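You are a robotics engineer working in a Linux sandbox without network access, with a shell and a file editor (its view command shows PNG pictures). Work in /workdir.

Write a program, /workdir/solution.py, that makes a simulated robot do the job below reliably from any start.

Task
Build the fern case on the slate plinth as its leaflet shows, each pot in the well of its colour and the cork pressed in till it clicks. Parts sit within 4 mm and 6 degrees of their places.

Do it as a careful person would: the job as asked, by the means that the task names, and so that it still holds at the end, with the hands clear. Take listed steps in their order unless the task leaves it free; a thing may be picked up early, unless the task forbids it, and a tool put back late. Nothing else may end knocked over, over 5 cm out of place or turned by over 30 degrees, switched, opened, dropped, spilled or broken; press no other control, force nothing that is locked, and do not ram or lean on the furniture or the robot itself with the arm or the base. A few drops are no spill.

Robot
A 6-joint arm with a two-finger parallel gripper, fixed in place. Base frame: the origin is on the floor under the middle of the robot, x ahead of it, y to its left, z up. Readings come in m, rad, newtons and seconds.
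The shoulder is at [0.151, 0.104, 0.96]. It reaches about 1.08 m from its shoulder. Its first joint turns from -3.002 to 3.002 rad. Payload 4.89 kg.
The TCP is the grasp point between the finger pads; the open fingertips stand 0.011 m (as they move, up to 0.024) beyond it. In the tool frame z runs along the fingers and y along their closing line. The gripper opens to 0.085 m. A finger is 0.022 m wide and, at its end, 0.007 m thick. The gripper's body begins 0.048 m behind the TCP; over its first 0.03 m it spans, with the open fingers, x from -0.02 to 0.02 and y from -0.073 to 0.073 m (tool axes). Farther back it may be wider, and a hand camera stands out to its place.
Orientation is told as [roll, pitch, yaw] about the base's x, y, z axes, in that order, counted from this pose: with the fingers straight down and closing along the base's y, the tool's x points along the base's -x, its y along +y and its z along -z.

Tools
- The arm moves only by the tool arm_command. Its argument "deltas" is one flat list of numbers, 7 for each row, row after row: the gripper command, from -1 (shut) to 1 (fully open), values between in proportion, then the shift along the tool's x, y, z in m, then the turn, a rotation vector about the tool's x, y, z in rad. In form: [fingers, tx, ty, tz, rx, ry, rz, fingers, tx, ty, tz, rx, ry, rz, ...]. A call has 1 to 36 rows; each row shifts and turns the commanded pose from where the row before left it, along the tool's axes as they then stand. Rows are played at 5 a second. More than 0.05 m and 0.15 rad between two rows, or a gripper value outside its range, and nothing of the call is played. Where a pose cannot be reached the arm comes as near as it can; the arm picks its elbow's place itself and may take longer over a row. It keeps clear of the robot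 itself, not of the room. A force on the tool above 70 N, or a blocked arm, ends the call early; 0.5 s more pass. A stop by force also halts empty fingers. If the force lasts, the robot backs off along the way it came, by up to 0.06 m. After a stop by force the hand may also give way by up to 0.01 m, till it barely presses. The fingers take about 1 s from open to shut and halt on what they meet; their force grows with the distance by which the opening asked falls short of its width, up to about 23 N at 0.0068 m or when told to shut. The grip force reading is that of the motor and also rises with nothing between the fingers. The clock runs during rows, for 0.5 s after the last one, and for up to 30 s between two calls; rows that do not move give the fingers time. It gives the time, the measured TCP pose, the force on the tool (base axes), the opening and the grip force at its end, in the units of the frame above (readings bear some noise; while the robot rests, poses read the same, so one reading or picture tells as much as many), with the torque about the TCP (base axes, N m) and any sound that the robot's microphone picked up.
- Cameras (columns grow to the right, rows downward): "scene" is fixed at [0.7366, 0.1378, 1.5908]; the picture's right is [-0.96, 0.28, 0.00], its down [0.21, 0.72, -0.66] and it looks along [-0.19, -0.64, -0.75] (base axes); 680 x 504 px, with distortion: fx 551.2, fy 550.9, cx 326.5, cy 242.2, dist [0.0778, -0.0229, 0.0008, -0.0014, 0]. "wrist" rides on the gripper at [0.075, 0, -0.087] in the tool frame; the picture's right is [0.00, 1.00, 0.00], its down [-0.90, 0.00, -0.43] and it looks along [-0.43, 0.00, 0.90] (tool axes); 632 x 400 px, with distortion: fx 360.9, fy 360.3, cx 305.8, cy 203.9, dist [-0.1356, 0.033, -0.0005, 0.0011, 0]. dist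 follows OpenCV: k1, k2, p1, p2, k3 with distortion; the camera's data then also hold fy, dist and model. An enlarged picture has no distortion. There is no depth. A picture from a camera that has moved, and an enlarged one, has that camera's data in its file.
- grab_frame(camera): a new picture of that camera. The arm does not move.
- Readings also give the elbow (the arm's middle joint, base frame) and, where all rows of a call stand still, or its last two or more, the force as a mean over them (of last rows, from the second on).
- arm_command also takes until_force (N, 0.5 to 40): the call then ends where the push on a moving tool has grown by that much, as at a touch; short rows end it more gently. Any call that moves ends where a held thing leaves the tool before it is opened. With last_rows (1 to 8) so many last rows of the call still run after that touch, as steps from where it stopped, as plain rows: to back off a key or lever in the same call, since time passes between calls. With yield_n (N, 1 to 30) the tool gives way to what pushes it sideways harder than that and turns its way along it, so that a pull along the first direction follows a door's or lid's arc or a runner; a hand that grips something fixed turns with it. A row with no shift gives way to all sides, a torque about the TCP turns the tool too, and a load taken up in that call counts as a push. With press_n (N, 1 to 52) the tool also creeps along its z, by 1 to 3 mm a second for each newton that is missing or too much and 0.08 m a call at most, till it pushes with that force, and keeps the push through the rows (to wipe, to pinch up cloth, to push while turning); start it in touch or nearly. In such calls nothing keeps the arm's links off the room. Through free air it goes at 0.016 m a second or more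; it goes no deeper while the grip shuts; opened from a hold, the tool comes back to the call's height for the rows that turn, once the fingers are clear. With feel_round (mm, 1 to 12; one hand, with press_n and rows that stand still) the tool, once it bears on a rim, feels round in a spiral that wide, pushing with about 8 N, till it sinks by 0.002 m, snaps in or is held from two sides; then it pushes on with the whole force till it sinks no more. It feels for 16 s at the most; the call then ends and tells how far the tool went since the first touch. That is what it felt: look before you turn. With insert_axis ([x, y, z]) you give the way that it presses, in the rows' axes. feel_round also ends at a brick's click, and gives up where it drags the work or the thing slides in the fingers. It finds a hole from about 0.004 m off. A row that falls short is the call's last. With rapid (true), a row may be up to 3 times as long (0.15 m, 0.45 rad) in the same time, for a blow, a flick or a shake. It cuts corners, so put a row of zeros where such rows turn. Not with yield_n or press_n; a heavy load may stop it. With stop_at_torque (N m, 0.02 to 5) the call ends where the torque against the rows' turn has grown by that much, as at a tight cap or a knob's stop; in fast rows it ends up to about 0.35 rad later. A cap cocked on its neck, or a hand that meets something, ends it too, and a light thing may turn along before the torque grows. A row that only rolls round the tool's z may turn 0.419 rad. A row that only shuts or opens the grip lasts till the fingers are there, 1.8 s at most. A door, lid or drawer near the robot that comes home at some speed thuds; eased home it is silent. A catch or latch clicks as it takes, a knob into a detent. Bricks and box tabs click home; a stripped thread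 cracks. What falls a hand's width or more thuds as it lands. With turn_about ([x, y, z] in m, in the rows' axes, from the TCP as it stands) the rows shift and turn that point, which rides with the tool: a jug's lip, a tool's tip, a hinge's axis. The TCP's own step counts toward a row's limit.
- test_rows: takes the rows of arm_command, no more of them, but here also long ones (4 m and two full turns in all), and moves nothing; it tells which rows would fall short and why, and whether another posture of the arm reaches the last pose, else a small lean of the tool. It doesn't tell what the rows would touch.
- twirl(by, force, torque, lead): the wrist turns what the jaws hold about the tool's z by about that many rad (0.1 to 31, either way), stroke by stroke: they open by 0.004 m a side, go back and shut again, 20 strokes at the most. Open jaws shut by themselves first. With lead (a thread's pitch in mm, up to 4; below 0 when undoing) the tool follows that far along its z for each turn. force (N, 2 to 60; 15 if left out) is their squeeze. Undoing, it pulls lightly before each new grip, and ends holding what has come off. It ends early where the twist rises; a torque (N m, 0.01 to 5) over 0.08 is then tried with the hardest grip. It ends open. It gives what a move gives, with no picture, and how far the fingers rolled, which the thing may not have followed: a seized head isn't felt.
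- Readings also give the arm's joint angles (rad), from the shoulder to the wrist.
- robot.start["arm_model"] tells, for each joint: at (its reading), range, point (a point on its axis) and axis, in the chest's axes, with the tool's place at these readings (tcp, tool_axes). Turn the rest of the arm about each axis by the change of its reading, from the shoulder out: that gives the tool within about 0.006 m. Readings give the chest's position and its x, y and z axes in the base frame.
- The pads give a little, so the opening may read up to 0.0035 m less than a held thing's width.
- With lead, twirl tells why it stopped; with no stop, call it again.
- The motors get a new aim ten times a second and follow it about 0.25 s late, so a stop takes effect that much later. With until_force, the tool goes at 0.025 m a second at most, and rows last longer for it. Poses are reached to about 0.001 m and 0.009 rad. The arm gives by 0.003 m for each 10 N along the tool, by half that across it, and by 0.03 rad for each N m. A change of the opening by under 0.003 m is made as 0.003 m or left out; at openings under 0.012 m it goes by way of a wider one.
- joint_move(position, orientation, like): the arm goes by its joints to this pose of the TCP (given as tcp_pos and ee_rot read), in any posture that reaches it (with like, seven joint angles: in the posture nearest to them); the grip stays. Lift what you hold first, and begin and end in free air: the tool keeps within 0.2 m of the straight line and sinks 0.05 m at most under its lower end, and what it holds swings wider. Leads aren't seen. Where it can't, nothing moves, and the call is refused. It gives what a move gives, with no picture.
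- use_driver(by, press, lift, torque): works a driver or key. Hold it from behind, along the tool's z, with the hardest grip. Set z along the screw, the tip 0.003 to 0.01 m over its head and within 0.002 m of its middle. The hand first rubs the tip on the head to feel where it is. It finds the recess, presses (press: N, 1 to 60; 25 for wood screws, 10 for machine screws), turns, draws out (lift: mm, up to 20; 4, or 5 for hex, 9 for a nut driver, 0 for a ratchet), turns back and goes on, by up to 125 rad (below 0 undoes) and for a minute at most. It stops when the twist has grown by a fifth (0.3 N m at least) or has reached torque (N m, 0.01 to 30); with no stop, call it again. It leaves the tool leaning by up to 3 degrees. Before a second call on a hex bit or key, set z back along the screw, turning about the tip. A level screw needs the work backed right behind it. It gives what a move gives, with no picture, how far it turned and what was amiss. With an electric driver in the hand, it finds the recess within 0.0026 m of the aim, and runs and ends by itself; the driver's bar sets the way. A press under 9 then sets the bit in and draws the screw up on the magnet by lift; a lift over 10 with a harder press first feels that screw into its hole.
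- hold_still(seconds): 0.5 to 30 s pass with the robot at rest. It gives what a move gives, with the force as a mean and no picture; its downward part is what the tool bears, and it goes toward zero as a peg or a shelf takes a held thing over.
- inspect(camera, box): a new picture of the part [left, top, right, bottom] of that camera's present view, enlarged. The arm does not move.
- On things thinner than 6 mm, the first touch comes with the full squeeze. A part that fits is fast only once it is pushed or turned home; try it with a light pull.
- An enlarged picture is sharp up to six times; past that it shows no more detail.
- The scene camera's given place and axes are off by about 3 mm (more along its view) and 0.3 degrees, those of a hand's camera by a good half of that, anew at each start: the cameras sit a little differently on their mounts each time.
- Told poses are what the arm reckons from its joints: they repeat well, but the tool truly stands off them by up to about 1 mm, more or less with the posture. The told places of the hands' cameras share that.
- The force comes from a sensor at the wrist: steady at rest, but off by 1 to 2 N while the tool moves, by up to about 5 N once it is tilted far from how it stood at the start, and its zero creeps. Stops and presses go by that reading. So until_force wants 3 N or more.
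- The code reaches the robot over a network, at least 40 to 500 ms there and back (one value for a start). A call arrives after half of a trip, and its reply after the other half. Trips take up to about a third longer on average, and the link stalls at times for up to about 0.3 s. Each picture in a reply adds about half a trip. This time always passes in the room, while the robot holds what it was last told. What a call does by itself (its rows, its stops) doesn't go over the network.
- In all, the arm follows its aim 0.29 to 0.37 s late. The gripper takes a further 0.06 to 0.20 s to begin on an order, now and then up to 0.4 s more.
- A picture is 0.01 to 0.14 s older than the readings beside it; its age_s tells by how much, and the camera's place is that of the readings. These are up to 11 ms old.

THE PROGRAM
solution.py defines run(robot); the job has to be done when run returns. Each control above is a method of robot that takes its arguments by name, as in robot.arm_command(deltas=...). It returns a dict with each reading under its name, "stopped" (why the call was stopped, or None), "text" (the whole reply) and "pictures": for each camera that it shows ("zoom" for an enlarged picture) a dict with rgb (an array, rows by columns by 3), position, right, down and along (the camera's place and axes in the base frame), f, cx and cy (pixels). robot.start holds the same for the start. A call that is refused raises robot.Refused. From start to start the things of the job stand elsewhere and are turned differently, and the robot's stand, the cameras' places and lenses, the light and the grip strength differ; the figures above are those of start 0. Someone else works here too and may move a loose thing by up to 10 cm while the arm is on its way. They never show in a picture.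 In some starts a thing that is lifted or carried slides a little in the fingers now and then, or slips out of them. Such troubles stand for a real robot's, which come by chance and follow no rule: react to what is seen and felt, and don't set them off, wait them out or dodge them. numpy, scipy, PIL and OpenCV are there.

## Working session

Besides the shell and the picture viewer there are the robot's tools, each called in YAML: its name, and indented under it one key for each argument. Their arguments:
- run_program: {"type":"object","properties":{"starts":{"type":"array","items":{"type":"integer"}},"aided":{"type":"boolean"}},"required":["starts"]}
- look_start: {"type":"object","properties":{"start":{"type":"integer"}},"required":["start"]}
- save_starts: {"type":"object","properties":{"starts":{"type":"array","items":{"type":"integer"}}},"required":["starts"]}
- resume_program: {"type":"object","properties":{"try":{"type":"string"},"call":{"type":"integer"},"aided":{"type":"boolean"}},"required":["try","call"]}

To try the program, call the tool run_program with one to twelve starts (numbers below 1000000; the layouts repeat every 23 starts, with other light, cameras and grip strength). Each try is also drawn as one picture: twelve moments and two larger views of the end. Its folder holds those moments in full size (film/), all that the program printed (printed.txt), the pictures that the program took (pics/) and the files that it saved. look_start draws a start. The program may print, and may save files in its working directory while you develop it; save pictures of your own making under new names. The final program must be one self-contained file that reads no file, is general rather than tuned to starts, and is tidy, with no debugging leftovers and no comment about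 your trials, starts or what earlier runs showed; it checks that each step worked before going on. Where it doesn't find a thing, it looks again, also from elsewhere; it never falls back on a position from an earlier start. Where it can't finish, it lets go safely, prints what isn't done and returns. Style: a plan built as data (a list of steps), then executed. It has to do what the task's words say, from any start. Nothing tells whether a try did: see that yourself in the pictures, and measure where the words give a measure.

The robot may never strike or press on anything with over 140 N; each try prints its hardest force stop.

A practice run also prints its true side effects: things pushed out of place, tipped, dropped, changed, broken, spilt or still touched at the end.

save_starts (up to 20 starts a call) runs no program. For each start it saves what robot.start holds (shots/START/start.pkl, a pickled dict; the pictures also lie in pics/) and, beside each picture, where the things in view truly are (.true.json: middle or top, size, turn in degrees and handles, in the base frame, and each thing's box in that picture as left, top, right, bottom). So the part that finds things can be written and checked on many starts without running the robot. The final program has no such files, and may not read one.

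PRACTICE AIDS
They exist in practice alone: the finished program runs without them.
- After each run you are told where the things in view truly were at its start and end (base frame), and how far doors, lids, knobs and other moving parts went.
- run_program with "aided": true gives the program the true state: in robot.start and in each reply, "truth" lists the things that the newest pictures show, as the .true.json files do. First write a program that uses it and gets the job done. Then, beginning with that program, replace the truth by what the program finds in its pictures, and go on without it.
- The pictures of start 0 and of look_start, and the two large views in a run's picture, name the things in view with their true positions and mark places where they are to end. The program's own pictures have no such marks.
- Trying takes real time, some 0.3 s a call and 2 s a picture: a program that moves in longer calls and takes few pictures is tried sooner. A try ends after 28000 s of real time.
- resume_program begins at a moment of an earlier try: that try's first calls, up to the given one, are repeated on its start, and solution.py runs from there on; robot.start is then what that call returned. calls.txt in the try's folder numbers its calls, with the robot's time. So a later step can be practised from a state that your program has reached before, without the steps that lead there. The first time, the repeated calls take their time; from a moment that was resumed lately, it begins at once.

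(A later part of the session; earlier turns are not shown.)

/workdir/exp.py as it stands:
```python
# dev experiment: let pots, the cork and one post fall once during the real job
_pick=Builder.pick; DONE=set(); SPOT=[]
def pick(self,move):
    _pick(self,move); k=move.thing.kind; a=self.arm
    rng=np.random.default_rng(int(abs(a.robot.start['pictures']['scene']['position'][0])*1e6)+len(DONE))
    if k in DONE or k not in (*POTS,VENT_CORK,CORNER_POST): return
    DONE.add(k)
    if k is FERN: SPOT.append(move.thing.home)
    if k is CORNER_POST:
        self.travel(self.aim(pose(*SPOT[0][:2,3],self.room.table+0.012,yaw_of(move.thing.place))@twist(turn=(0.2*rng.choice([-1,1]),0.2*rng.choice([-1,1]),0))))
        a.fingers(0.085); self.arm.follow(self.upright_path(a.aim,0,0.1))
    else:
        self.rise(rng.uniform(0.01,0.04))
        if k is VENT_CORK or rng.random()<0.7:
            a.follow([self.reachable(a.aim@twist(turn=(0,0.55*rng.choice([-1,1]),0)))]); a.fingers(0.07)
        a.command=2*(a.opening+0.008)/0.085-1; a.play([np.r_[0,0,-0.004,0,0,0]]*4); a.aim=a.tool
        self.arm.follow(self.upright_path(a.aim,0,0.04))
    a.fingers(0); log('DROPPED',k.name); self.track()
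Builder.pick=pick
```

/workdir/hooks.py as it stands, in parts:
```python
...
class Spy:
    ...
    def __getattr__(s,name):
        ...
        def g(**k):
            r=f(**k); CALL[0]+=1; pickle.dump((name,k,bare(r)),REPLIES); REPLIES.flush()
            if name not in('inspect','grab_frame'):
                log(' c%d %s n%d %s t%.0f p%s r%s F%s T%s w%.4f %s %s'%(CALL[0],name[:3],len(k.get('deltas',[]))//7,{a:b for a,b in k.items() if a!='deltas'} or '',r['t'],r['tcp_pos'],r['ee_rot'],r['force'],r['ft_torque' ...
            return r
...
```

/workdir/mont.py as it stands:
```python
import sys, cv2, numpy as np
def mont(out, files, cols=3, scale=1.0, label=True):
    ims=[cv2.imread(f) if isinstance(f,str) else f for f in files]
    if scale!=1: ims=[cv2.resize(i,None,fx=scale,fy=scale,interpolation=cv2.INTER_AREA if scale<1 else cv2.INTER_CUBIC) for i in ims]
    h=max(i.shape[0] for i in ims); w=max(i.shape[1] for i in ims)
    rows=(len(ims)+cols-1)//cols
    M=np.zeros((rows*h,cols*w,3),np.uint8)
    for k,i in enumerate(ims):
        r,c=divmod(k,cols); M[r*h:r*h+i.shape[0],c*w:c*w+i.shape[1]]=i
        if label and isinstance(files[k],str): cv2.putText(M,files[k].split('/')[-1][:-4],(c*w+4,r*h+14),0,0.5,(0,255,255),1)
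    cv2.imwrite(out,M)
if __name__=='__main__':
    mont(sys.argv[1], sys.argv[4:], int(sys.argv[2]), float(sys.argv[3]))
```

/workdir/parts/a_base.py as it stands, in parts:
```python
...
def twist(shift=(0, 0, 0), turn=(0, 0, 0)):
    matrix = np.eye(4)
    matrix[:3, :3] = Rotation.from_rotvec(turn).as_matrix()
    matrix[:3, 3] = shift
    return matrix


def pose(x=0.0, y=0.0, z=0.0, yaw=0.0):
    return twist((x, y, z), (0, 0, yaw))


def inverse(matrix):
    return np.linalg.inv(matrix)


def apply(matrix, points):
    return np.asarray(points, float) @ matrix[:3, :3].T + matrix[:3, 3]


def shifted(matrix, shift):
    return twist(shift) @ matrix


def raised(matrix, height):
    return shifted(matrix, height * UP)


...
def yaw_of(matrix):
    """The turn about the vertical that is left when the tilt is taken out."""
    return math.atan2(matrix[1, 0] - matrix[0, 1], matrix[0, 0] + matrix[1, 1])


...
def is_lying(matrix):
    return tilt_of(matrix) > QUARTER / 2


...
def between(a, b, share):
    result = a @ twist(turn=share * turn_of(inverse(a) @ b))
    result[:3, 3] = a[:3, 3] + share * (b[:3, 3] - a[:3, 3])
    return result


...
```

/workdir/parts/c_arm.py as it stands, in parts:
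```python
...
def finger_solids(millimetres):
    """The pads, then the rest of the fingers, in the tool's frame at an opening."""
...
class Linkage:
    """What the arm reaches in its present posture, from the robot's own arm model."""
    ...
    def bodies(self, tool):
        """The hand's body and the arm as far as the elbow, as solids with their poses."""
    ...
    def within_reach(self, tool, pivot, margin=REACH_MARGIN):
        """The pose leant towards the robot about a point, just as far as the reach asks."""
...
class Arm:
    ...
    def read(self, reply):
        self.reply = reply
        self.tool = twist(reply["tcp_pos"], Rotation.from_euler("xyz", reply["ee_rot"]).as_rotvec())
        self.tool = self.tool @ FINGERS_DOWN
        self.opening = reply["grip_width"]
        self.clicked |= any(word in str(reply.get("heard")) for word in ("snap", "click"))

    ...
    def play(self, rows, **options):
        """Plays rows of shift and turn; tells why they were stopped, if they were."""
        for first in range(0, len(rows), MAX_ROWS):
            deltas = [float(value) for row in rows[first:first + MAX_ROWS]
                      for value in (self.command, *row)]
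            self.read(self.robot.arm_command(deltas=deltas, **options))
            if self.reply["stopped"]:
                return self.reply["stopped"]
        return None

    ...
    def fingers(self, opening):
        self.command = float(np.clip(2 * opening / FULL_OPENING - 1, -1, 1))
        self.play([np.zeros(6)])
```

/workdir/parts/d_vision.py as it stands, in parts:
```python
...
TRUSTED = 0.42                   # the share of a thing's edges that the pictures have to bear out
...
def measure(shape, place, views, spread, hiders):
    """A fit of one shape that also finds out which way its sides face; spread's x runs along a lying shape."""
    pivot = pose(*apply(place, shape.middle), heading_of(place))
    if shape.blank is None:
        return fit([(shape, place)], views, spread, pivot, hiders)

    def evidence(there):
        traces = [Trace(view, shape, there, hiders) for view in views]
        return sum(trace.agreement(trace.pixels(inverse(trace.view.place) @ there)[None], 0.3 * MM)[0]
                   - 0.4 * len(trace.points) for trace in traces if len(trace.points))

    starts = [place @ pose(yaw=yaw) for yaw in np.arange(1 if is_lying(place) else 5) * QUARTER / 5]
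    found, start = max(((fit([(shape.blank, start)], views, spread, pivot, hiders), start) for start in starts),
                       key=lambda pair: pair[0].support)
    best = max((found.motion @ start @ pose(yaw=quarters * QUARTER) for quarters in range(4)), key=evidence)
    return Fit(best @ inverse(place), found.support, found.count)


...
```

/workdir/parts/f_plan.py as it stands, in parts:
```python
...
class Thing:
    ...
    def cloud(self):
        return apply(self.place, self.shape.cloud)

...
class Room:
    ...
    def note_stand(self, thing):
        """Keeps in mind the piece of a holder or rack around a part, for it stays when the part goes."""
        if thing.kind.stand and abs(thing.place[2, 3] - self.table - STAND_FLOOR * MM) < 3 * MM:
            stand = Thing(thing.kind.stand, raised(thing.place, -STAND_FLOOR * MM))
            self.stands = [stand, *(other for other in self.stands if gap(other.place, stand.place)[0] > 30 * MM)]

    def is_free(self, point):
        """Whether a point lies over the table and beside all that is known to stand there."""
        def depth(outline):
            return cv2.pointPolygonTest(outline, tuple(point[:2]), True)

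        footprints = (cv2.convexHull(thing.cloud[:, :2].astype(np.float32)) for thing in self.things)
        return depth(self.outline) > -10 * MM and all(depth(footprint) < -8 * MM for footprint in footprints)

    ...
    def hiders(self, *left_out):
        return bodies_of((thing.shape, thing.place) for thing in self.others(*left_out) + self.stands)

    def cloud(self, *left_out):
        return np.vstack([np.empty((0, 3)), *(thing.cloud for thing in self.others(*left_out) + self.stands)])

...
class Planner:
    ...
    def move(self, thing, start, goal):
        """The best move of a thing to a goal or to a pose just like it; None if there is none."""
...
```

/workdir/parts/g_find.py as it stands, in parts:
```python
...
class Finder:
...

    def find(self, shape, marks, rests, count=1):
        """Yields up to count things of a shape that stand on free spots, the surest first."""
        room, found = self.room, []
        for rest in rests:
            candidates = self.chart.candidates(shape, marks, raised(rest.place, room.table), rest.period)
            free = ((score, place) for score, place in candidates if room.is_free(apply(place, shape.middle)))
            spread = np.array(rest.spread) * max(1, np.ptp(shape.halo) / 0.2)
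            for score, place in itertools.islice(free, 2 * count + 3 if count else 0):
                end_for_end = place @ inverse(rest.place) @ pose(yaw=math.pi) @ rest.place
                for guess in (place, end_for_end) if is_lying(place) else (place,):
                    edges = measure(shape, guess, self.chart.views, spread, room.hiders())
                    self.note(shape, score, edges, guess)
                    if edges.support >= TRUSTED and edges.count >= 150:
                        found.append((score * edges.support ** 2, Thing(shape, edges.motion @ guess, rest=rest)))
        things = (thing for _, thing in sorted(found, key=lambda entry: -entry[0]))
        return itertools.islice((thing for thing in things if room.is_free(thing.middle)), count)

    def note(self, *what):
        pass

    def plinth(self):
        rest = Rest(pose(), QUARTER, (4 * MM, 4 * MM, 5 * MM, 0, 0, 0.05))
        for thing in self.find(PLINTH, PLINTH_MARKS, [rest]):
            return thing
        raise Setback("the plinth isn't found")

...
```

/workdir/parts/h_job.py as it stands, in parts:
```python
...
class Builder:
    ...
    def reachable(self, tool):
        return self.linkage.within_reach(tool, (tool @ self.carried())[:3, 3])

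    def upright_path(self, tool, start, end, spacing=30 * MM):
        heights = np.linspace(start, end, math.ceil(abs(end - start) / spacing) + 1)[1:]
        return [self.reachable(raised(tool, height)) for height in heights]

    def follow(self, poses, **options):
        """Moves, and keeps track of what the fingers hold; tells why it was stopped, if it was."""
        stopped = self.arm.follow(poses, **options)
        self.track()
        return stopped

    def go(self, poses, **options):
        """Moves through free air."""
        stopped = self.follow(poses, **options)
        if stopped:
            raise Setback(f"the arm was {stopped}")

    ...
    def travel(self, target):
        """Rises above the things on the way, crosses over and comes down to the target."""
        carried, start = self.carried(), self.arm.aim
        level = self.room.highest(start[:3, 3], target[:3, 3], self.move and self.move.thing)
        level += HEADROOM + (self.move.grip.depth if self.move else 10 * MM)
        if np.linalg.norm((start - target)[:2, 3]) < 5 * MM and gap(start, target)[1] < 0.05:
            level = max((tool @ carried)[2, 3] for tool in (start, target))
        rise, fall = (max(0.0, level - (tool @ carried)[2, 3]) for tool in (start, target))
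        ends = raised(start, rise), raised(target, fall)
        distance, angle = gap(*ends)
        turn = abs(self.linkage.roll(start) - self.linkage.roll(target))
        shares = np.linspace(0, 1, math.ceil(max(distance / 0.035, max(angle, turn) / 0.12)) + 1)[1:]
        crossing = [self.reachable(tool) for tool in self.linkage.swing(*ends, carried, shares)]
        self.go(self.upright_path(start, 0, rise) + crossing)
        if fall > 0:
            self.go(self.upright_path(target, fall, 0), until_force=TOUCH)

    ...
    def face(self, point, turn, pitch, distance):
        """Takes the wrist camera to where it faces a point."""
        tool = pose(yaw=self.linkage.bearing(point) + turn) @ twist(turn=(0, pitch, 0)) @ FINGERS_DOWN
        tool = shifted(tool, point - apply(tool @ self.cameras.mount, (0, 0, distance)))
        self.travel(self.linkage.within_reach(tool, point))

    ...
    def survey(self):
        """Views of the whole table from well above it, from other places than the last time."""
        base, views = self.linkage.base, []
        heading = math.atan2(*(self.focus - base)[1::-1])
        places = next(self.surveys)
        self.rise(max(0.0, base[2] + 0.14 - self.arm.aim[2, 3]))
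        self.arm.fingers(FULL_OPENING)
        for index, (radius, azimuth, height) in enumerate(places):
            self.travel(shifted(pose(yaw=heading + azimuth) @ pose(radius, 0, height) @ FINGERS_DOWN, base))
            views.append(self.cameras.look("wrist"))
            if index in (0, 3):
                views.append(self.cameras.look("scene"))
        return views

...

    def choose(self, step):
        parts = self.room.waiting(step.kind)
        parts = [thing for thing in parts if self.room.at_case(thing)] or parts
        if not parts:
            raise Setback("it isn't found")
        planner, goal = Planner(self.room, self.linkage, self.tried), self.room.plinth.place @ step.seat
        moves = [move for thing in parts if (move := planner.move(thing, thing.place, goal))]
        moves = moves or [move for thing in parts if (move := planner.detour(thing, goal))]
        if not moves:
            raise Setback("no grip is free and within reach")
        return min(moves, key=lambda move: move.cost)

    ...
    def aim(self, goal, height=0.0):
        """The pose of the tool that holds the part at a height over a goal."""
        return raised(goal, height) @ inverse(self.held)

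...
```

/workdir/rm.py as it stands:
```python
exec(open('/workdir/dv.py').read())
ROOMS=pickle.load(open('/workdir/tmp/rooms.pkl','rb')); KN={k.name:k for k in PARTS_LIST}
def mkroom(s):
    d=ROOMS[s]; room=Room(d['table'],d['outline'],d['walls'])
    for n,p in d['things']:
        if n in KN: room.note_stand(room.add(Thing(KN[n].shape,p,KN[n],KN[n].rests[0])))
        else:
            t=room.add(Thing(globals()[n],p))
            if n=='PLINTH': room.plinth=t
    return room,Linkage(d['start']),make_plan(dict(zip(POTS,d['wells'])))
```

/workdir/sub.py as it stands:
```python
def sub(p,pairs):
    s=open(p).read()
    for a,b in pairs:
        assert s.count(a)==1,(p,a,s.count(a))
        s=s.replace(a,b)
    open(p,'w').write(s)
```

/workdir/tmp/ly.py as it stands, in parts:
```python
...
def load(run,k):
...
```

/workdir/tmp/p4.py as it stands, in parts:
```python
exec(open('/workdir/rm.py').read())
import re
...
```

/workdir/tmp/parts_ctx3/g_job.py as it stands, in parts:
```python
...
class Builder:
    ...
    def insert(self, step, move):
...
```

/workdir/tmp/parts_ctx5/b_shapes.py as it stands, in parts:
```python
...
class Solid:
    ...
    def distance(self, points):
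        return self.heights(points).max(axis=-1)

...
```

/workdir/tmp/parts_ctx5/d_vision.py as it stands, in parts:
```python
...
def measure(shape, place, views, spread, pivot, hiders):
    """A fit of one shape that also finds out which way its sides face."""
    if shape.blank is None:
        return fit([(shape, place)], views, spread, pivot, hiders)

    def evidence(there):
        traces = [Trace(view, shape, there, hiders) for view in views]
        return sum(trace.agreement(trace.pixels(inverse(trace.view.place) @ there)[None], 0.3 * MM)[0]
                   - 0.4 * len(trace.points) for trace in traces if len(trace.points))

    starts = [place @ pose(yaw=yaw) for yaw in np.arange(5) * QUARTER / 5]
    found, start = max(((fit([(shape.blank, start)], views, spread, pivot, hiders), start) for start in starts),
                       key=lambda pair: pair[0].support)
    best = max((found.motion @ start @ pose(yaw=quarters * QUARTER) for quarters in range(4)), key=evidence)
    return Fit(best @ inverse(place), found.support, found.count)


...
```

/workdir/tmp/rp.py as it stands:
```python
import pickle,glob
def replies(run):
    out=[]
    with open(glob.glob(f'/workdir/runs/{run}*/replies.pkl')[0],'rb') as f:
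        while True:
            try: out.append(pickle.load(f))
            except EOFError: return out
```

View /workdir/tmp/f.png

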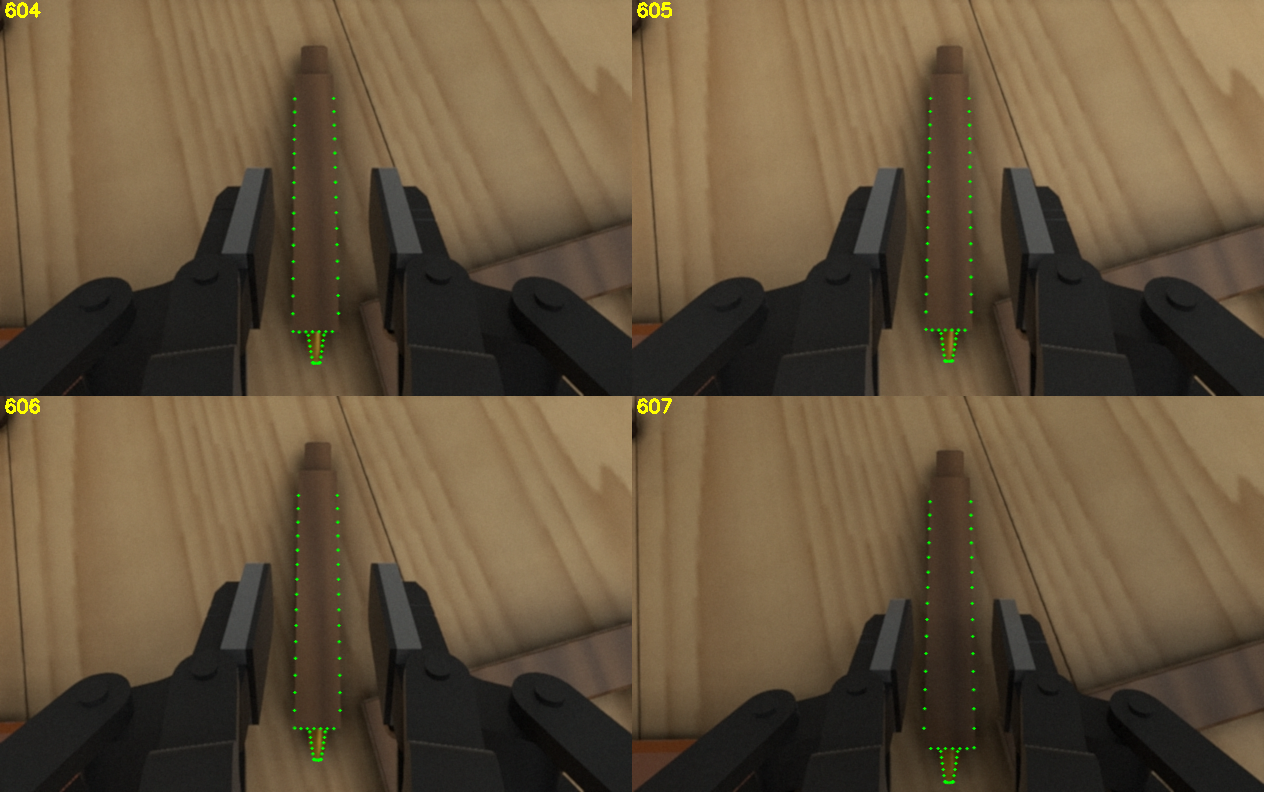

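```bash
cd /workdir && python3 - <<'E'
from sub import sub
sub('parts/d_vision.py',[("np.arange(1 if is_lying(place) else 5)","np.arange(5)")])
sub('parts/f_plan.py',[("if thing.kind.stand and abs(thing.place[2, 3] - self.table - STAND_FLOOR * MM) < 3 * MM:","height = thing.place[2, 3] - self.table\n        if thing.kind.stand and not is_lying(thing.place) and abs(height - STAND_FLOOR * MM) < 3 * MM:")])
s=open('parts/g_find.py').read()
a=s.index('    def find('); b=s.index('    def note(')
s=s[:a]+'''    def find(self, shape, marks, rests, count=1):
        """Yields up to count things of a shape that stand on free spots, the surest first."""
        found = [entry for rest in rests if count for entry in self.sightings(shape, marks, rest, 2 * count + 3)]
        things = (thing for _, thing in sorted(found, key=lambda entry: -entry[0]))
        return itertools.islice((thing for thing in things if self.room.is_free(thing.middle)), count)

    def sightings(self, shape, marks, rest, count):
        """Tries the edges at the spots with the best colours; yields how sure each find is, and the thing.

        A lying thing is tried end for end too, and the details of its sides aren't made out.
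        """
        room, turns = self.room, [0]
        if is_lying(rest.place):
            shape, turns = shape.blank or shape, [0, math.pi]
        candidates = self.chart.candidates(shape, marks, raised(rest.place, room.table), rest.period)
        free = ((score, place) for score, place in candidates if room.is_free(apply(place, shape.middle)))
        spread = np.array(rest.spread) * max(1, np.ptp(shape.halo) / 0.2)
        for (score, place), turn in itertools.product(itertools.islice(free, count), turns):
            place = place @ inverse(rest.place) @ pose(yaw=turn) @ rest.place
            edges = measure(shape, place, self.chart.views, spread, room.hiders())
            self.note(shape, score, edges, place)
            if edges.support >= TRUSTED and edges.count >= 150:
                yield score * edges.support ** 2, Thing(shape, edges.motion @ place, rest=rest)

'''+s[b:]
open('parts/g_find.py','w').write(s)
sub('parts/h_job.py',[('''        moves = [move for thing in parts if (move := planner.move(thing, thing.place, goal))]
''','''        known = [thing for thing in parts if thing.shape is step.kind.shape]
        moves = [move for thing in known if (move := planner.move(thing, thing.place, goal))]
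'''),
('''    def choose(self, step):
''','''    def choose(self, step):
        """The best move for a step; a detour if there is no direct one for a part whose sides have been made out."""
''')])
E
cat > tmp/wl.py <<'E'
# least model clearance of the arm's bodies to the walls and the leaflet along the executed rows
exec(open('/workdir/rm.py').read()); exec(open('/workdir/tmp/rp.py').read())
for folder in sorted(sum((glob.glob(f'/workdir/runs/{r}*/replies.pkl') for r in sys.argv[1:]),[])):
    run=folder.split('/')[-2]; s=int(run.split('start')[1]); ks=[k for k in ROOMS if k%23==s%23]
    if not ks: continue
    room,L,_=mkroom(ks[0]); R=replies(run); leaf=[t for t in room.things if t.shape is LEAFLET]; lc=leaf[0].cloud if leaf else None
    tool=lambda r: twist(r['tcp_pos'],Rotation.from_euler('xyz',r['ee_rot']).as_rotvec())@FINGERS_DOWN
    w=(9,0); lf=(9,0)
    for i in range(1,len(R)):
        if R[i][0]!='arm_command' or len(R[i][1]['deltas'])<40: continue
        T=tool(R[i-1][2])
        for row in np.reshape(R[i][1]['deltas'],(-1,7)):
            T=T@twist(row[1:4],row[4:]); B=L.bodies(T)
            for n,o in room.walls: w=min(w,(min(o-(apply(p,x.corners)@n).max() for x,p in B),i))
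            if lc is not None: lf=min(lf,(min(x.distance(apply(inverse(p),lc[::3])).min() for x,p in B+[(x,T) for x in finger_solids(round(R[i][2]['grip_width']*1e3))]),i))
    print(run,'walls',len(room.walls),'%.0f@%d'%(w[0]*1e3,w[1]),'leaflet %.0f@%d'%(lf[0]*1e3,lf[1]))
E
(python3 tmp/wl.py 015 018 > tmp/o1.txt & python3 tmp/wl.py 016 019 > tmp/o2.txt; wait); cat tmp/o1.txt tmp/o2.txt
```

```text
Traceback (most recent call last):
  File "/workdir/tmp/wl.py", line 11, in <module>
    T=tool(R[i-1][2])
  File "/workdir/tmp/wl.py", line 7, in <lambda>
    tool=lambda r: twist(r['tcp_pos'],Rotation.from_euler('xyz',r['ee_rot']).as_rotvec())@FINGERS_DOWN
                         ~^^^^^^^^^^^
KeyError: 'tcp_pos'
Traceback (most recent call last):
  File "/workdir/tmp/wl.py", line 11, in <module>
    T=tool(R[i-1][2])
  File "/workdir/tmp/wl.py", line 7, in <lambda>
    tool=lambda r: twist(r['tcp_pos'],Rotation.from_euler('xyz',r['ee_rot']).as_rotvec())@FINGERS_DOWN
                         ~^^^^^^^^^^^
KeyError: 'tcp_pos'
```

```bash
cd /workdir && sed -i "s/T=tool(R\[i-1\]\[2\])/T=tool([r for _,_,r in R[max(0,i-4):i] if 'tcp_pos' in r][-1])/" tmp/wl.py && (python3 tmp/wl.py 015 018 > tmp/o1.txt & python3 tmp/wl.py 016 019 > tmp/o2.txt; wait); cat tmp/o1.txt tmp/o2.txt | sed 's/_start/:/' | paste - - 
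```

```text
015:69 walls 2 6@451 leaflet 78@117	015:70 walls 1 12@80 leaflet 74@483
015:72 walls 1 15@44 leaflet 16@314	015:73 walls 1 34@62 leaflet 83@320
015:74 walls 1 15@80 leaflet 45@317	015:75 walls 1 51@62 leaflet 55@84
015:76 walls 1 30@339 leaflet 20@85	015:94 walls 1 19@62 leaflet 39@314
018:100 walls 2 10@146 leaflet 75@256	018:101 walls 2 43@153 leaflet 36@208
018:102 walls 1 1@180 leaflet 31@225	018:103 walls 2 8@50 leaflet 98@25
018:115 walls 2 4@204 leaflet 70@283	018:93 walls 1 13@160 leaflet 83@80
016:1 walls 1 14@95 leaflet 93@50	016:4 walls 1 32@74 leaflet 98@367
016:69 walls 2 6@405 leaflet 77@131	016:70 walls 1 13@86 leaflet 92@50
016:77 walls 2 11@86 leaflet 77@123	016:78 walls 2 42@86 leaflet 71@45
016:79 walls 1 40@359 leaflet 74@92	016:80 walls 2 3@90 leaflet 76@152
019:100 walls 2 54@44 leaflet 79@86	019:101 walls 2 -24@612 leaflet 12@372
019:102 walls 1 6@191 leaflet 73@156	019:103 walls 2 -35@212 leaflet 52@192
019:115 walls 2 8@428 leaflet 70@368	
```

```bash
cd /workdir && python3 - <<'E'
exec(open('/workdir/rm.py').read()); exec(open('/workdir/tmp/rp.py').read())
def desc(walls): return ['%.1f: %.0f'%(math.degrees(math.atan2(n[1],n[0])),1e3*(o-n@([0.2,-0.7,0] if n[0]<0 else [0.9,-0.7,0]))) for n,o in walls]
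for k in ROOMS:
    print(k%23,desc(ROOMS[k]['walls']),*[desc(pickle.load(open(f,'rb'))['walls']) for f in sorted(glob.glob('runs/*/stock1.pkl')) if int(f.split('start')[1].split('/')[0])%23==k%23][:1])
R=replies('019_start103'); L=Linkage(R[0][2]); d=pickle.load(open('/workdir/runs/019_start103/stock1.pkl','rb'))
for i in (212,213):
    r=R[i][2]; T=twist(r['tcp_pos'],Rotation.from_euler('xyz',r['ee_rot']).as_rotvec())@FINGERS_DOWN
    print([(round(float(d['walls'][0][1]-(apply(p,s.corners)@d['walls'][0][0]).max()),3),round(float(apply(p,s.corners)[np.argmax(apply(p,s.corners)@d['walls'][0][0]),2]),2)) for s,p in L.bodies(T)[4:]])
E
```

```text
0 ['-135.2: 113', '-47.9: 107'] ['-134.3: 120']
1 ['-134.8: -32']
2 ['-135.0: 68']
3 ['-135.4: 17']
4 ['-135.7: 115']
5 ['-135.0: 167']
6 ['-135.2: 121']
7 ['-135.4: 60']
8 ['-47.9: 52', '-134.8: -34'] ['-135.0: -32']
9 ['-45.0: 87', '-135.4: 62'] ['-135.4: 63']
10 ['-134.3: 112'] ['-137.7: 119', '-134.7: 121']
11 ['-49.8: 112', '-134.1: 12'] ['-135.0: 15']
[(-0.032, 1.28), (-0.021, 1.28)]
[(-0.016, 1.13), (-0.003, 1.14)]
```

```bash
cd /workdir && python3 - <<'E'
exec(open('/workdir/tmp/rp.py').read())
import re
n=0
for f in sorted(glob.glob('runs/*/replies.pkl')):
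    run=f.split('/')[1]; n+=1
    for i,(nm,k,r) in enumerate(replies(run)):
        m=re.findall(r'[^\n]*(?:leant|touch)[^\n]*',r.get('text',''))
        if m and 'force on' not in m[0]: print(run,i,m[0][:100])
print(n)
E
python3 - <<'E'
import cv2,glob,sys
sys.path.insert(0,'/workdir')
from mont import mont
fs=[glob.glob(f'/workdir/runs/{r}/pics/000_scene.png')[0] for r in ('018_start93','018_start100','018_start103','018_start115','016_start4','016_start80')]
mont('/workdir/tmp/f.png',[cv2.resize(cv2.imread(f),None,fx=.66,fy=.66,interpolation=cv2.INTER_AREA) for f in fs],3)
E
```

```text
019_start101 606 the forearm leant on something, up to 87 N
019_start103 213 the forearm leant on something, up to 56 N
45
```

View /workdir/tmp/f.png

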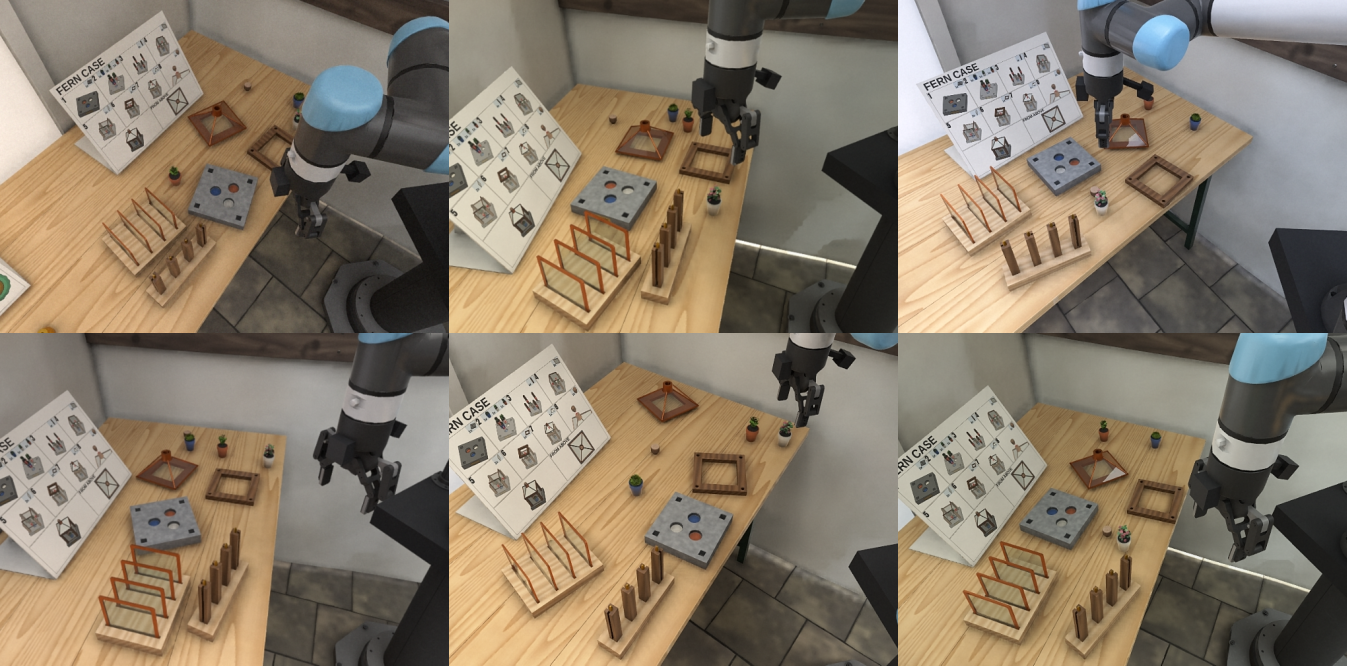

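```bash
cd /workdir && grep -n -B6 -A12 " c606 " runs/019_start101/log.txt | grep -vE "fit|stock" | cut -c1-150; python3 - <<'E'
exec(open('/workdir/rm.py').read()); exec(open('/workdir/tmp/rp.py').read())
R=replies('019_start101'); L=Linkage(R[0][2]); d=pickle.load(open('/workdir/runs/019_start101/stock1.pkl','rb')); n,o=d['walls'][0]
tool=lambda r: twist(r['tcp_pos'],Rotation.from_euler('xyz',r['ee_rot']).as_rotvec())@FINGERS_DOWN
for i in (606,607,612):
    if R[i][0]!='arm_command': continue
    T=tool([r for _,_,r in R[max(0,i-4):i] if 'tcp_pos' in r][-1]); out=[]
    for row in np.reshape(R[i][1]['deltas'],(-1,7)):
        T=T@twist(row[1:4],row[4:]); cs=[apply(p,s.corners) for s,p in L.bodies(T)]
        k=int(np.argmax([(c@n).max() for c in cs])); c=cs[k]; out.append('%d:%.0f/%.2f'%(k,1e3*(o-(c@n).max()),c[np.argmax(c@n),2]))
    print(i,*out)
E
```

```text
1414-> pick 
1415- c602 arm n4 {'until_force': 6.0} t1336 p[0.2014, -0.5864, 0.778] r[-0.004, -0.002, -1.576] F[0.9, 1.2, 0.1] T[-0.19, 0.09, -0.01] w0.0364  
1416- c603 arm n1  t1337 p[0.2013, -0.5863, 0.7782] r[0.007, -0.003, -1.576] F[1.0, 0.8, 0.8] T[-0.14, 0.07, -0.01] w0.0256  
1417- c604 arm n3  t1339 p[0.2014, -0.5857, 0.8078] r[0.005, -0.004, -1.576] F[0.8, 0.9, -1.1] T[-0.12, 0.09, -0.03] w0.0256  
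1418- c605 arm n2  t1340 p[0.2014, -0.586, 0.824] r[0.005, -0.004, -1.576] F[0.3, 0.6, -1.0] T[-0.09, 0.02, -0.03] w0.0256  
1419: c606 arm n5  t1343 p[0.2111, -0.5755, 0.824] r[0.005, 0.41, -1.572] F[0.6, 0.9, -0.3] T[-0.13, 0.05, 0.01] w0.0256 stopped in row 5: the arm was
1420- c607 arm n1  t1345 p[0.2112, -0.5753, 0.8239] r[0.005, 0.412, -1.573] F[0.4, 1.3, -0.3] T[-0.17, 0.03, 0.0] w0.0700  
1421- c608 arm n4  t1346 p[0.2119, -0.5821, 0.8388] r[0.005, 0.412, -1.573] F[1.2, 1.5, -1.0] T[-0.17, 0.15, 0.04] w0.0779  
1422- c609 arm n3  t1348 p[0.2113, -0.5818, 0.8783] r[0.006, 0.41, -1.573] F[0.6, 0.5, -0.8] T[-0.03, 0.06, 0.01] w0.0779  
1423- c610 arm n1  t1350 p[0.2113, -0.5819, 0.8782] r[0.005, 0.412, -1.573] F[0.5, 0.4, -0.8] T[-0.03, 0.05, 0.0] w0.0000  
1424-DROPPED cork
1425-  SETBACK in carry_out it slipped out of the fingers
1426-> recover
1427- c611 arm n5  t1352 p[0.2112, -0.5815, 0.9485] r[0.005, 0.41, -1.572] F[0.4, 0.7, -0.8] T[-0.06, 0.03, 0.0] w0.0000  
1428-> carry_out cork
1430-> survey
1431- c612 arm n10  t1355 p[0.2113, -0.5819, 1.1002] r[0.005, 0.41, -1.572] F[0.6, 1.4, -0.6] T[-0.17, 0.06, 0.01] w0.0000  
606 4:19/1.08 4:-6/1.08 4:-31/1.09 4:-56/1.08 4:-56/1.08
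607 4:-19/1.09
612 4:-23/1.23 4:-23/1.24 4:-23/1.26 4:-23/1.28 4:-23/1.29 4:-23/1.31 4:-23/1.33 4:-23/1.34 4:-23/1.36 4:-23/1.36
```

```bash
cd /workdir && python3 - <<'E'
from sub import sub
sub('parts/h_job.py',[
('''    def upright_path(self, tool''','''    def off_walls(self, tool):
        """The pose shifted so far that the arm keeps clear of the walls."""
        for normal, offset in self.room.walls:
            corners = np.vstack([apply(place, solid.corners) for solid, place in self.linkage.bodies(tool)])
            tool = shifted(tool, normal * min(0.0, offset - AMPLE_CLEARANCE - (corners @ normal).max()))
        return tool

    def upright_path(self, tool'''),
('''        self.go(self.upright_path(start, 0, rise) + crossing)
''','''        self.go([*self.upright_path(start, 0, rise), *map(self.off_walls, crossing[:-1]), *crossing[-1:]])
'''),
("self.travel(self.linkage.within_reach(tool, point))","self.travel(self.off_walls(self.linkage.within_reach(tool, point)))"),
("            self.travel(shifted(pose(yaw=heading + azimuth) @ pose(radius, 0, height) @ FINGERS_DOWN, base))\n",
 "            tool = shifted(pose(yaw=heading + azimuth) @ pose(radius, 0, height) @ FINGERS_DOWN, base)\n            self.travel(self.off_walls(tool))\n"),
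])
sub('exp.py',[("a.follow([self.reachable(a.aim@twist(turn=(0,0.55*rng.choice([-1,1]),0)))]); a.fingers(0.07)",
"a.follow([min((self.reachable(a.aim@twist(turn=(0,x,0))) for x in (-.55,.55)),key=lambda T:T[0,2]*-1+T[1,2]*-1)]); a.fingers(0.07)"),
("self.room.table+0.012,yaw_of(move.thing.place))@twist(turn=(0.2*rng.choice([-1,1]),0.2*rng.choice([-1,1]),0))))","self.room.table+0.012,yaw_of(move.thing.place))@twist(turn=(0.12*rng.choice([-1,1]),0.12*rng.choice([-1,1]),0))))"),
("if k is FERN: SPOT.append(move.thing.home)","if k is FERN: SPOT.append(between(move.thing.home,self.room.plinth.place,0)); SPOT[0][:2,3]=min((p for p in (self.room.plinth.place[:2,3]+[x,y] for x in np.arange(-.3,.3,.01) for y in np.arange(-.3,.3,.01)) if cv2.pointPolygonTest(self.room.outline,tuple(p),True)>0.1 and np.linalg.norm(p)<0.85),key=lambda p:-np.linalg.norm(self.room.cloud(*[t for t in self.room.things if t.kind in POTS])[::20,:2]-p,axis=1).min())"),
])
E
grep -n "min((self.reach" exp.py
```

```text
15:            a.follow([min((self.reachable(a.aim@twist(turn=(0,x,0))) for x in (-.55,.55)),key=lambda T:T[0,2]*-1+T[1,2]*-1)]); a.fingers(0.07)
```

```bash
cd /workdir && sed -i 's/key=lambda T:T\[0,2\]\*-1+T\[1,2\]\*-1/key=lambda T:T[0,2]+T[1,2]/' exp.py && python3 -c "exec(open('dv.py').read())" && echo ok
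```

```text
ok
```

run_program:
  starts: [116,118,119,121,102,115]

```text
start 116: the program ran to its end; ended at 1294 s after 653 calls; force stops 0; side effects: none; picture: runs/020_start116/film.png
truly, at the start (base frame, m): slate plinth middle [0.639, -0.291, 0.755], turned 63.0 degrees; fern pot middle [0.772, -0.365, 0.778], turned 139.0 degrees; nerve plant pot middle [0.357, -0.51, 0.778], turned -74.0 degrees; moss pot middle [0.329, -0.604, 0.769], turned -177.0 degrees; corner post middle [0.834, -0.059, 0.819], turned -49.0 degrees; corner post middle [0.796, -0.092, 0.819], turned -139.0 degrees; corner post middle [0.758, -0.125, 0.819], turned -139.0 degrees; corner post middle [0.721, -0.158, 0.819], turned 131.0 degrees; clear pane middle [0.92, -0.171, 0.803], turned -53.0 degrees; clear pane middle [0.885, -0.198, 0.803], turned -53.0 degrees; clear pane middle [0.85, -0.225, 0.803], turned -53.0 degrees; clear pane middle [0.815, -0.252, 0.803], turned -53.0 degrees; oak frame middle [0.441, -0.423, 0.748], turned 128.0 degrees; glazed roof middle [0.615, -0.567, 0.78], turned -68.0 degrees; vent cork middle [0.481, -0.707, 0.753], turned -71.0 degrees; post holder middle [0.777, -0.108, 0.753], turned -139.0 degrees
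truly, at the end (base frame, m): slate plinth middle [0.639, -0.291, 0.755], turned 63.0 degrees; fern pot middle [0.609, -0.303, 0.799], turned 67.0 degrees; nerve plant pot middle [0.632, -0.259, 0.799], turned 14.0 degrees; moss pot middle [0.661, -0.301, 0.79], turned 164.0 degrees; corner post middle [0.614, -0.21, 0.824], turned -117.0 degrees; corner post middle [0.665, -0.371, 0.824], turned 63.0 degrees; corner post middle [0.72, -0.264, 0.824], turned 153.0 degrees; corner post middle [0.559, -0.317, 0.824], turned -28.0 degrees; clear pane middle [0.667, -0.238, 0.826], turned -27.0 degrees; clear pane middle [0.693, -0.317, 0.826], turned -118.0 degrees; clear pane middle [0.612, -0.344, 0.826], turned -27.0 degrees; clear pane middle [0.587, -0.263, 0.826], turned -117.0 degrees; oak frame middle [0.64, -0.291, 0.89], turned 153.0 degrees; glazed roof middle [0.64, -0.292, 0.93], turned -27.0 degrees; vent cork middle [0.64, -0.292, 0.973], turned 65.0 degrees; post holder middle [0.777, -0.107, 0.753], turned -139.0 degrees
fern pot: it slipped out of the fingers
nerve plant pot: it slipped out of the fingers
moss pot: it slipped out of the fingers
moss pot: it has to be set down and taken anew
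front left post: it slipped out of the fingers
back left post: the fingers met something on their way down
back left post: the fingers met something on their way down
back left post: it has to be set down and taken anew
cork: it slipped out of the fingers
The fern case is built.

start 118: the program ran to its end; ended at 989 s after 556 calls; force stops 0; side effects: none; picture: runs/020_start118/film.png
truly, at the start (base frame, m): slate plinth middle [0.616, -0.348, 0.755], turned 153.0 degrees; fern pot middle [0.391, -0.695, 0.778], turned 91.0 degrees; nerve plant pot middle [0.305, -0.521, 0.778], turned 43.0 degrees; moss pot middle [0.219, -0.595, 0.769], turned -85.0 degrees; corner post middle [0.689, -0.059, 0.819], turned -50.0 degrees; corner post middle [0.651, -0.091, 0.819], turned -140.0 degrees; corner post middle [0.613, -0.123, 0.819], turned -140.0 degrees; corner post middle [0.574, -0.155, 0.819], turned 130.0 degrees; clear pane middle [0.805, -0.147, 0.803], turned -45.0 degrees; clear pane middle [0.774, -0.178, 0.803], turned -45.0 degrees; clear pane middle [0.742, -0.209, 0.803], turned -45.0 degrees; clear pane middle [0.711, -0.24, 0.803], turned -45.0 degrees; oak frame middle [0.367, -0.38, 0.748], turned -136.0 degrees; glazed roof middle [0.492, -0.528, 0.78], turned -141.0 degrees; vent cork middle [0.579, -0.702, 0.753], turned 13.0 degrees
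truly, at the end (base frame, m): slate plinth middle [0.616, -0.348, 0.755], turned 153.0 degrees; fern pot middle [0.629, -0.378, 0.799], turned 119.0 degrees; nerve plant pot middle [0.584, -0.355, 0.799], turned 140.0 degrees; moss pot middle [0.627, -0.325, 0.79], turned -51.0 degrees; corner post middle [0.535, -0.374, 0.824], turned -27.0 degrees; corner post middle [0.642, -0.428, 0.824], turned 63.0 degrees; corner post middle [0.589, -0.267, 0.824], turned -117.0 degrees; corner post middle [0.696, -0.321, 0.824], turned 153.0 degrees; clear pane middle [0.563, -0.32, 0.826], turned -117.0 degrees; clear pane middle [0.643, -0.295, 0.826], turned -27.0 degrees; clear pane middle [0.669, -0.375, 0.826], turned -117.0 degrees; clear pane middle [0.589, -0.402, 0.826], turned -27.0 degrees; oak frame middle [0.616, -0.348, 0.89], turned -117.0 degrees; glazed roof middle [0.617, -0.348, 0.93], turned -117.0 degrees; vent cork middle [0.617, -0.348, 0.973], turned -63.0 degrees; fern case leaflet middle [0.801, -0.551, 0.873], turned -125.0 degrees
fern pot: it slipped out of the fingers
nerve plant pot: it slipped out of the fingers
moss pot: it slipped out of the fingers
front left post: it slipped out of the fingers
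back left post: it has to be set down and taken anew
cork: it slipped out of the fingers
The fern case is built.

start 119: the program ran to its end; ended at 1409 s after 473 calls; force stops 0; side effects: none; picture: runs/020_start119/film.png
truly, at the start (base frame, m): slate plinth middle [0.494, -0.384, 0.755], turned -40.0 degrees; fern pot middle [0.229, -0.679, 0.778], turned 128.0 degrees; nerve plant pot middle [0.147, -0.637, 0.778], turned 152.0 degrees; moss pot middle [0.598, -0.541, 0.769], turned -4.0 degrees; corner post middle [0.705, -0.151, 0.819], turned -45.0 degrees; corner post middle [0.67, -0.186, 0.819], turned -135.0 degrees; corner post middle [0.635, -0.222, 0.819], turned -135.0 degrees; corner post middle [0.6, -0.257, 0.819], turned 135.0 degrees; clear pane middle [0.878, -0.308, 0.803], turned -62.0 degrees; clear pane middle [0.84, -0.329, 0.803], turned -62.0 degrees; clear pane middle [0.801, -0.35, 0.803], turned -62.0 degrees; clear pane middle [0.762, -0.371, 0.803], turned -62.0 degrees; oak frame middle [0.365, -0.556, 0.748], turned -107.0 degrees; glazed roof middle [0.433, -0.899, 0.78], turned 22.0 degrees; vent cork middle [0.518, -0.682, 0.753], turned -82.0 degrees
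truly, at the end (base frame, m): slate plinth middle [0.494, -0.384, 0.755], turned -40.0 degrees; fern pot middle [0.489, -0.351, 0.799], turned 71.0 degrees; nerve plant pot middle [0.526, -0.384, 0.799], turned -134.0 degrees; moss pot middle [0.478, -0.403, 0.79], turned -74.0 degrees; corner post middle [0.41, -0.391, 0.824], turned -40.0 degrees; corner post middle [0.579, -0.377, 0.824], turned 140.0 degrees; corner post middle [0.72, -0.468, 0.758], turned -136.0 degrees; corner post middle [0.501, -0.468, 0.824], turned 49.0 degrees; clear pane middle [0.878, -0.308, 0.803], turned -62.0 degrees; clear pane middle [0.84, -0.329, 0.803], turned -62.0 degrees; clear pane middle [0.801, -0.35, 0.803], turned -62.0 degrees; clear pane middle [0.762, -0.371, 0.803], turned -62.0 degrees; oak frame middle [0.365, -0.556, 0.748], turned -107.0 degrees; glazed roof middle [0.433, -0.899, 0.78], turned 22.0 degrees; vent cork middle [0.518, -0.682, 0.753], turned -82.0 degrees; pane holder middle [0.82, -0.339, 0.753], turned -152.0 degrees
fern pot: it slipped out of the fingers
nerve plant pot: it slipped out of the fingers
moss pot: it slipped out of the fingers
front left post: it slipped out of the fingers
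back left post: it isn't where it was
back left post: it isn't where it was
back left post: it isn't where it was
back left post: it isn't where it was
back left post: the arm was stopped in row 5: the force on the tool changed by as much as was asked; the commanded pose now lies on the row's line, as far along as the tool got
back left post: the arm was stopped in row 5: the force on the tool changed by as much as was asked; the commanded pose now lies on the row's line, as far along as the tool got
Stopped, for the arm was stopped in row 5: the force on the tool changed by as much as was asked; the commanded pose now lies on the row's line, as far along as the tool got. Not done: back left post, back pane, left pane, front pane, right pane, oak frame, roof, cork.

start 121: the program did not end by itself; ended at 543 s after 233 calls; force stops 0; side effects: none; picture: runs/020_start121/film.png
truly, at the start (base frame, m): slate plinth middle [0.65, -0.497, 0.755], turned 150.0 degrees; fern pot middle [0.488, -0.394, 0.778], turned -97.0 degrees; nerve plant pot middle [0.237, -0.68, 0.778], turned -170.0 degrees; moss pot middle [0.552, -0.764, 0.769], turned 97.0 degrees; corner post middle [0.653, -0.177, 0.819], turned -33.0 degrees; corner post middle [0.626, -0.218, 0.819], turned -123.0 degrees; corner post middle [0.598, -0.26, 0.819], turned -123.0 degrees; corner post middle [0.571, -0.302, 0.819], turned 147.0 degrees; clear pane middle [0.835, -0.277, 0.803], turned -39.0 degrees; clear pane middle [0.808, -0.311, 0.803], turned -39.0 degrees; clear pane middle [0.78, -0.345, 0.803], turned -39.0 degrees; clear pane middle [0.752, -0.379, 0.803], turned -39.0 degrees; oak frame middle [0.342, -0.531, 0.748], turned -88.0 degrees; glazed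 roof middle [0.485, -0.66, 0.78], turned -137.0 degrees; vent cork middle [0.395, -0.722, 0.753], turned -102.0 degrees
truly, at the end (base frame, m): slate plinth middle [0.65, -0.497, 0.755], turned 150.0 degrees; fern pot middle [0.661, -0.528, 0.799], turned 72.0 degrees; nerve plant pot middle [0.619, -0.503, 0.799], turned 110.0 degrees; moss pot middle [0.663, -0.476, 0.79], turned -176.0 degrees; corner post middle [0.653, -0.176, 0.819], turned -33.0 degrees; corner post middle [0.53, -0.364, 0.763], turned -123.0 degrees; corner post middle [0.598, -0.26, 0.819], turned -123.0 degrees; corner post middle [0.571, -0.301, 0.819], turned 147.0 degrees; clear pane middle [0.835, -0.277, 0.803], turned -39.0 degrees; clear pane middle [0.808, -0.311, 0.803], turned -39.0 degrees; clear pane middle [0.78, -0.345, 0.803], turned -39.0 degrees; clear pane middle [0.752, -0.379, 0.803], turned -39.0 degrees; oak frame middle [0.342, -0.531, 0.748], turned -88.0 degrees; glazed roof middle [0.485, -0.66, 0.78], turned -137.0 degrees; vent cork middle [0.395, -0.722, 0.753], turned -102.0 degrees; post holder middle [0.612, -0.239, 0.753], turned -123.0 degrees
fern pot: it slipped out of the fingers
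nerve plant pot: it slipped out of the fingers
moss pot: it slipped out of the fingers
front left post: it slipped out of the fingers

start 102: the program ran to its end; ended at 1218 s after 687 calls; force stops 0; side effects: none; picture: runs/020_start102/film.png
truly, at the start (base frame, m): slate plinth middle [0.596, -0.47, 0.755], turned -163.0 degrees; fern pot middle [0.203, -0.554, 0.778], turned 76.0 degrees; nerve plant pot middle [0.479, -0.299, 0.778], turned -164.0 degrees; moss pot middle [0.389, -0.748, 0.769], turned -150.0 degrees; corner post middle [0.704, -0.105, 0.819], turned -39.0 degrees; corner post middle [0.672, -0.144, 0.819], turned -129.0 degrees; corner post middle [0.641, -0.183, 0.819], turned -129.0 degrees; corner post middle [0.61, -0.222, 0.819], turned 141.0 degrees; clear pane middle [0.797, -0.205, 0.803], turned -40.0 degrees; clear pane middle [0.769, -0.239, 0.803], turned -40.0 degrees; clear pane middle [0.741, -0.272, 0.803], turned -40.0 degrees; clear pane middle [0.712, -0.306, 0.803], turned -40.0 degrees; oak frame middle [0.357, -0.531, 0.748], turned -133.0 degrees; glazed roof middle [0.48, -0.656, 0.78], turned -123.0 degrees; vent cork middle [0.259, -0.701, 0.753], turned -119.0 degrees
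truly, at the end (base frame, m): slate plinth middle [0.596, -0.47, 0.755], turned -163.0 degrees; fern pot middle [0.627, -0.483, 0.799], turned 20.0 degrees; nerve plant pot middle [0.579, -0.497, 0.799], turned -51.0 degrees; moss pot middle [0.589, -0.445, 0.79], turned -89.0 degrees; corner post middle [0.521, -0.429, 0.824], turned -74.0 degrees; corner post middle [0.636, -0.395, 0.824], turned -164.0 degrees; corner post middle [0.555, -0.544, 0.824], turned 17.0 degrees; corner post middle [0.671, -0.51, 0.824], turned 107.0 degrees; clear pane middle [0.539, -0.487, 0.826], turned -74.0 degrees; clear pane middle [0.579, -0.412, 0.826], turned 16.0 degrees; clear pane middle [0.654, -0.453, 0.826], turned -73.0 degrees; clear pane middle [0.613, -0.528, 0.826], turned 16.0 degrees; oak frame middle [0.596, -0.47, 0.89], turned -163.0 degrees; glazed roof middle [0.596, -0.47, 0.93], turned -73.0 degrees; vent cork middle [0.265, -0.735, 0.753], turned -162.0 degrees
fern pot: it slipped out of the fingers
fern pot: the fingers met something on their way down
nerve plant pot: it slipped out of the fingers
nerve plant pot: the fingers met something on their way down
nerve plant pot: the fingers met something on their way down
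moss pot: it slipped out of the fingers
front left post: it slipped out of the fingers
back left post: it has to be set down and taken anew
cork: it slipped out of the fingers
cork: no grip is free and within reach
cork: no grip is free and within reach
cork: no grip is free and within reach
cork: no grip is free and within reach
cork: no grip is free and within reach
Stopped, for no grip is free and within reach. Not done: cork.

start 115: the program ran to its end; ended at 1600 s after 754 calls; force stops 0; side effects: none; picture: runs/020_start115/film.png
truly, at the start (base frame, m): slate plinth middle [0.641, -0.497, 0.755], turned 73.0 degrees; fern pot middle [0.314, -0.705, 0.778], turned -166.0 degrees; nerve plant pot middle [0.223, -0.572, 0.778], turned 168.0 degrees; moss pot middle [0.384, -0.801, 0.769], turned 151.0 degrees; corner post middle [0.704, -0.194, 0.819], turned -58.0 degrees; corner post middle [0.662, -0.22, 0.819], turned -148.0 degrees; corner post middle [0.619, -0.247, 0.819], turned -148.0 degrees; corner post middle [0.577, -0.273, 0.819], turned 122.0 degrees; clear pane middle [0.835, -0.252, 0.803], turned -49.0 degrees; clear pane middle [0.802, -0.281, 0.803], turned -49.0 degrees; clear pane middle [0.769, -0.31, 0.803], turned -49.0 degrees; clear pane middle [0.736, -0.34, 0.803], turned -49.0 degrees; oak frame middle [0.385, -0.539, 0.748], turned -136.0 degrees; glazed roof middle [0.516, -0.716, 0.78], turned -150.0 degrees; vent cork middle [0.353, -0.875, 0.753], turned -35.0 degrees; post holder middle [0.641, -0.233, 0.753], turned -148.0 degrees
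truly, at the end (base frame, m): slate plinth middle [0.641, -0.497, 0.755], turned 73.0 degrees; fern pot middle [0.614, -0.515, 0.799], turned -74.0 degrees; nerve plant pot middle [0.629, -0.466, 0.799], turned 171.0 degrees; moss pot middle [0.665, -0.505, 0.79], turned -121.0 degrees; corner post middle [0.602, -0.422, 0.824], turned -107.0 degrees; corner post middle [0.716, -0.458, 0.824], turned 163.0 degrees; corner post middle [0.681, -0.573, 0.824], turned 73.0 degrees; corner post middle [0.566, -0.536, 0.824], turned -18.0 degrees; clear pane middle [0.659, -0.44, 0.826], turned -18.0 degrees; clear pane middle [0.699, -0.515, 0.826], turned -107.0 degrees; clear pane middle [0.623, -0.555, 0.826], turned -18.0 degrees; clear pane middle [0.584, -0.478, 0.826], turned -107.0 degrees; oak frame middle [0.642, -0.497, 0.89], turned -107.0 degrees; glazed roof middle [0.642, -0.497, 0.93], turned -107.0 degrees; vent cork middle [0.642, -0.497, 0.973], turned -159.0 degrees; fern case leaflet middle [0.835, -0.695, 0.873], turned -137.0 degrees
fern pot: it slipped out of the fingers
fern pot: it has to be set down and taken anew
nerve plant pot: it slipped out of the fingers
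moss pot: it slipped out of the fingers
moss pot: it has to be set down and taken anew
moss pot: it has to be set down and taken anew
front left post: it slipped out of the fingers
back left post: it has to be set down and taken anew
back left post: it has to be set down and taken anew
cork: it slipped out of the fingers
cork: it isn't where it was
The fern case is built.
```

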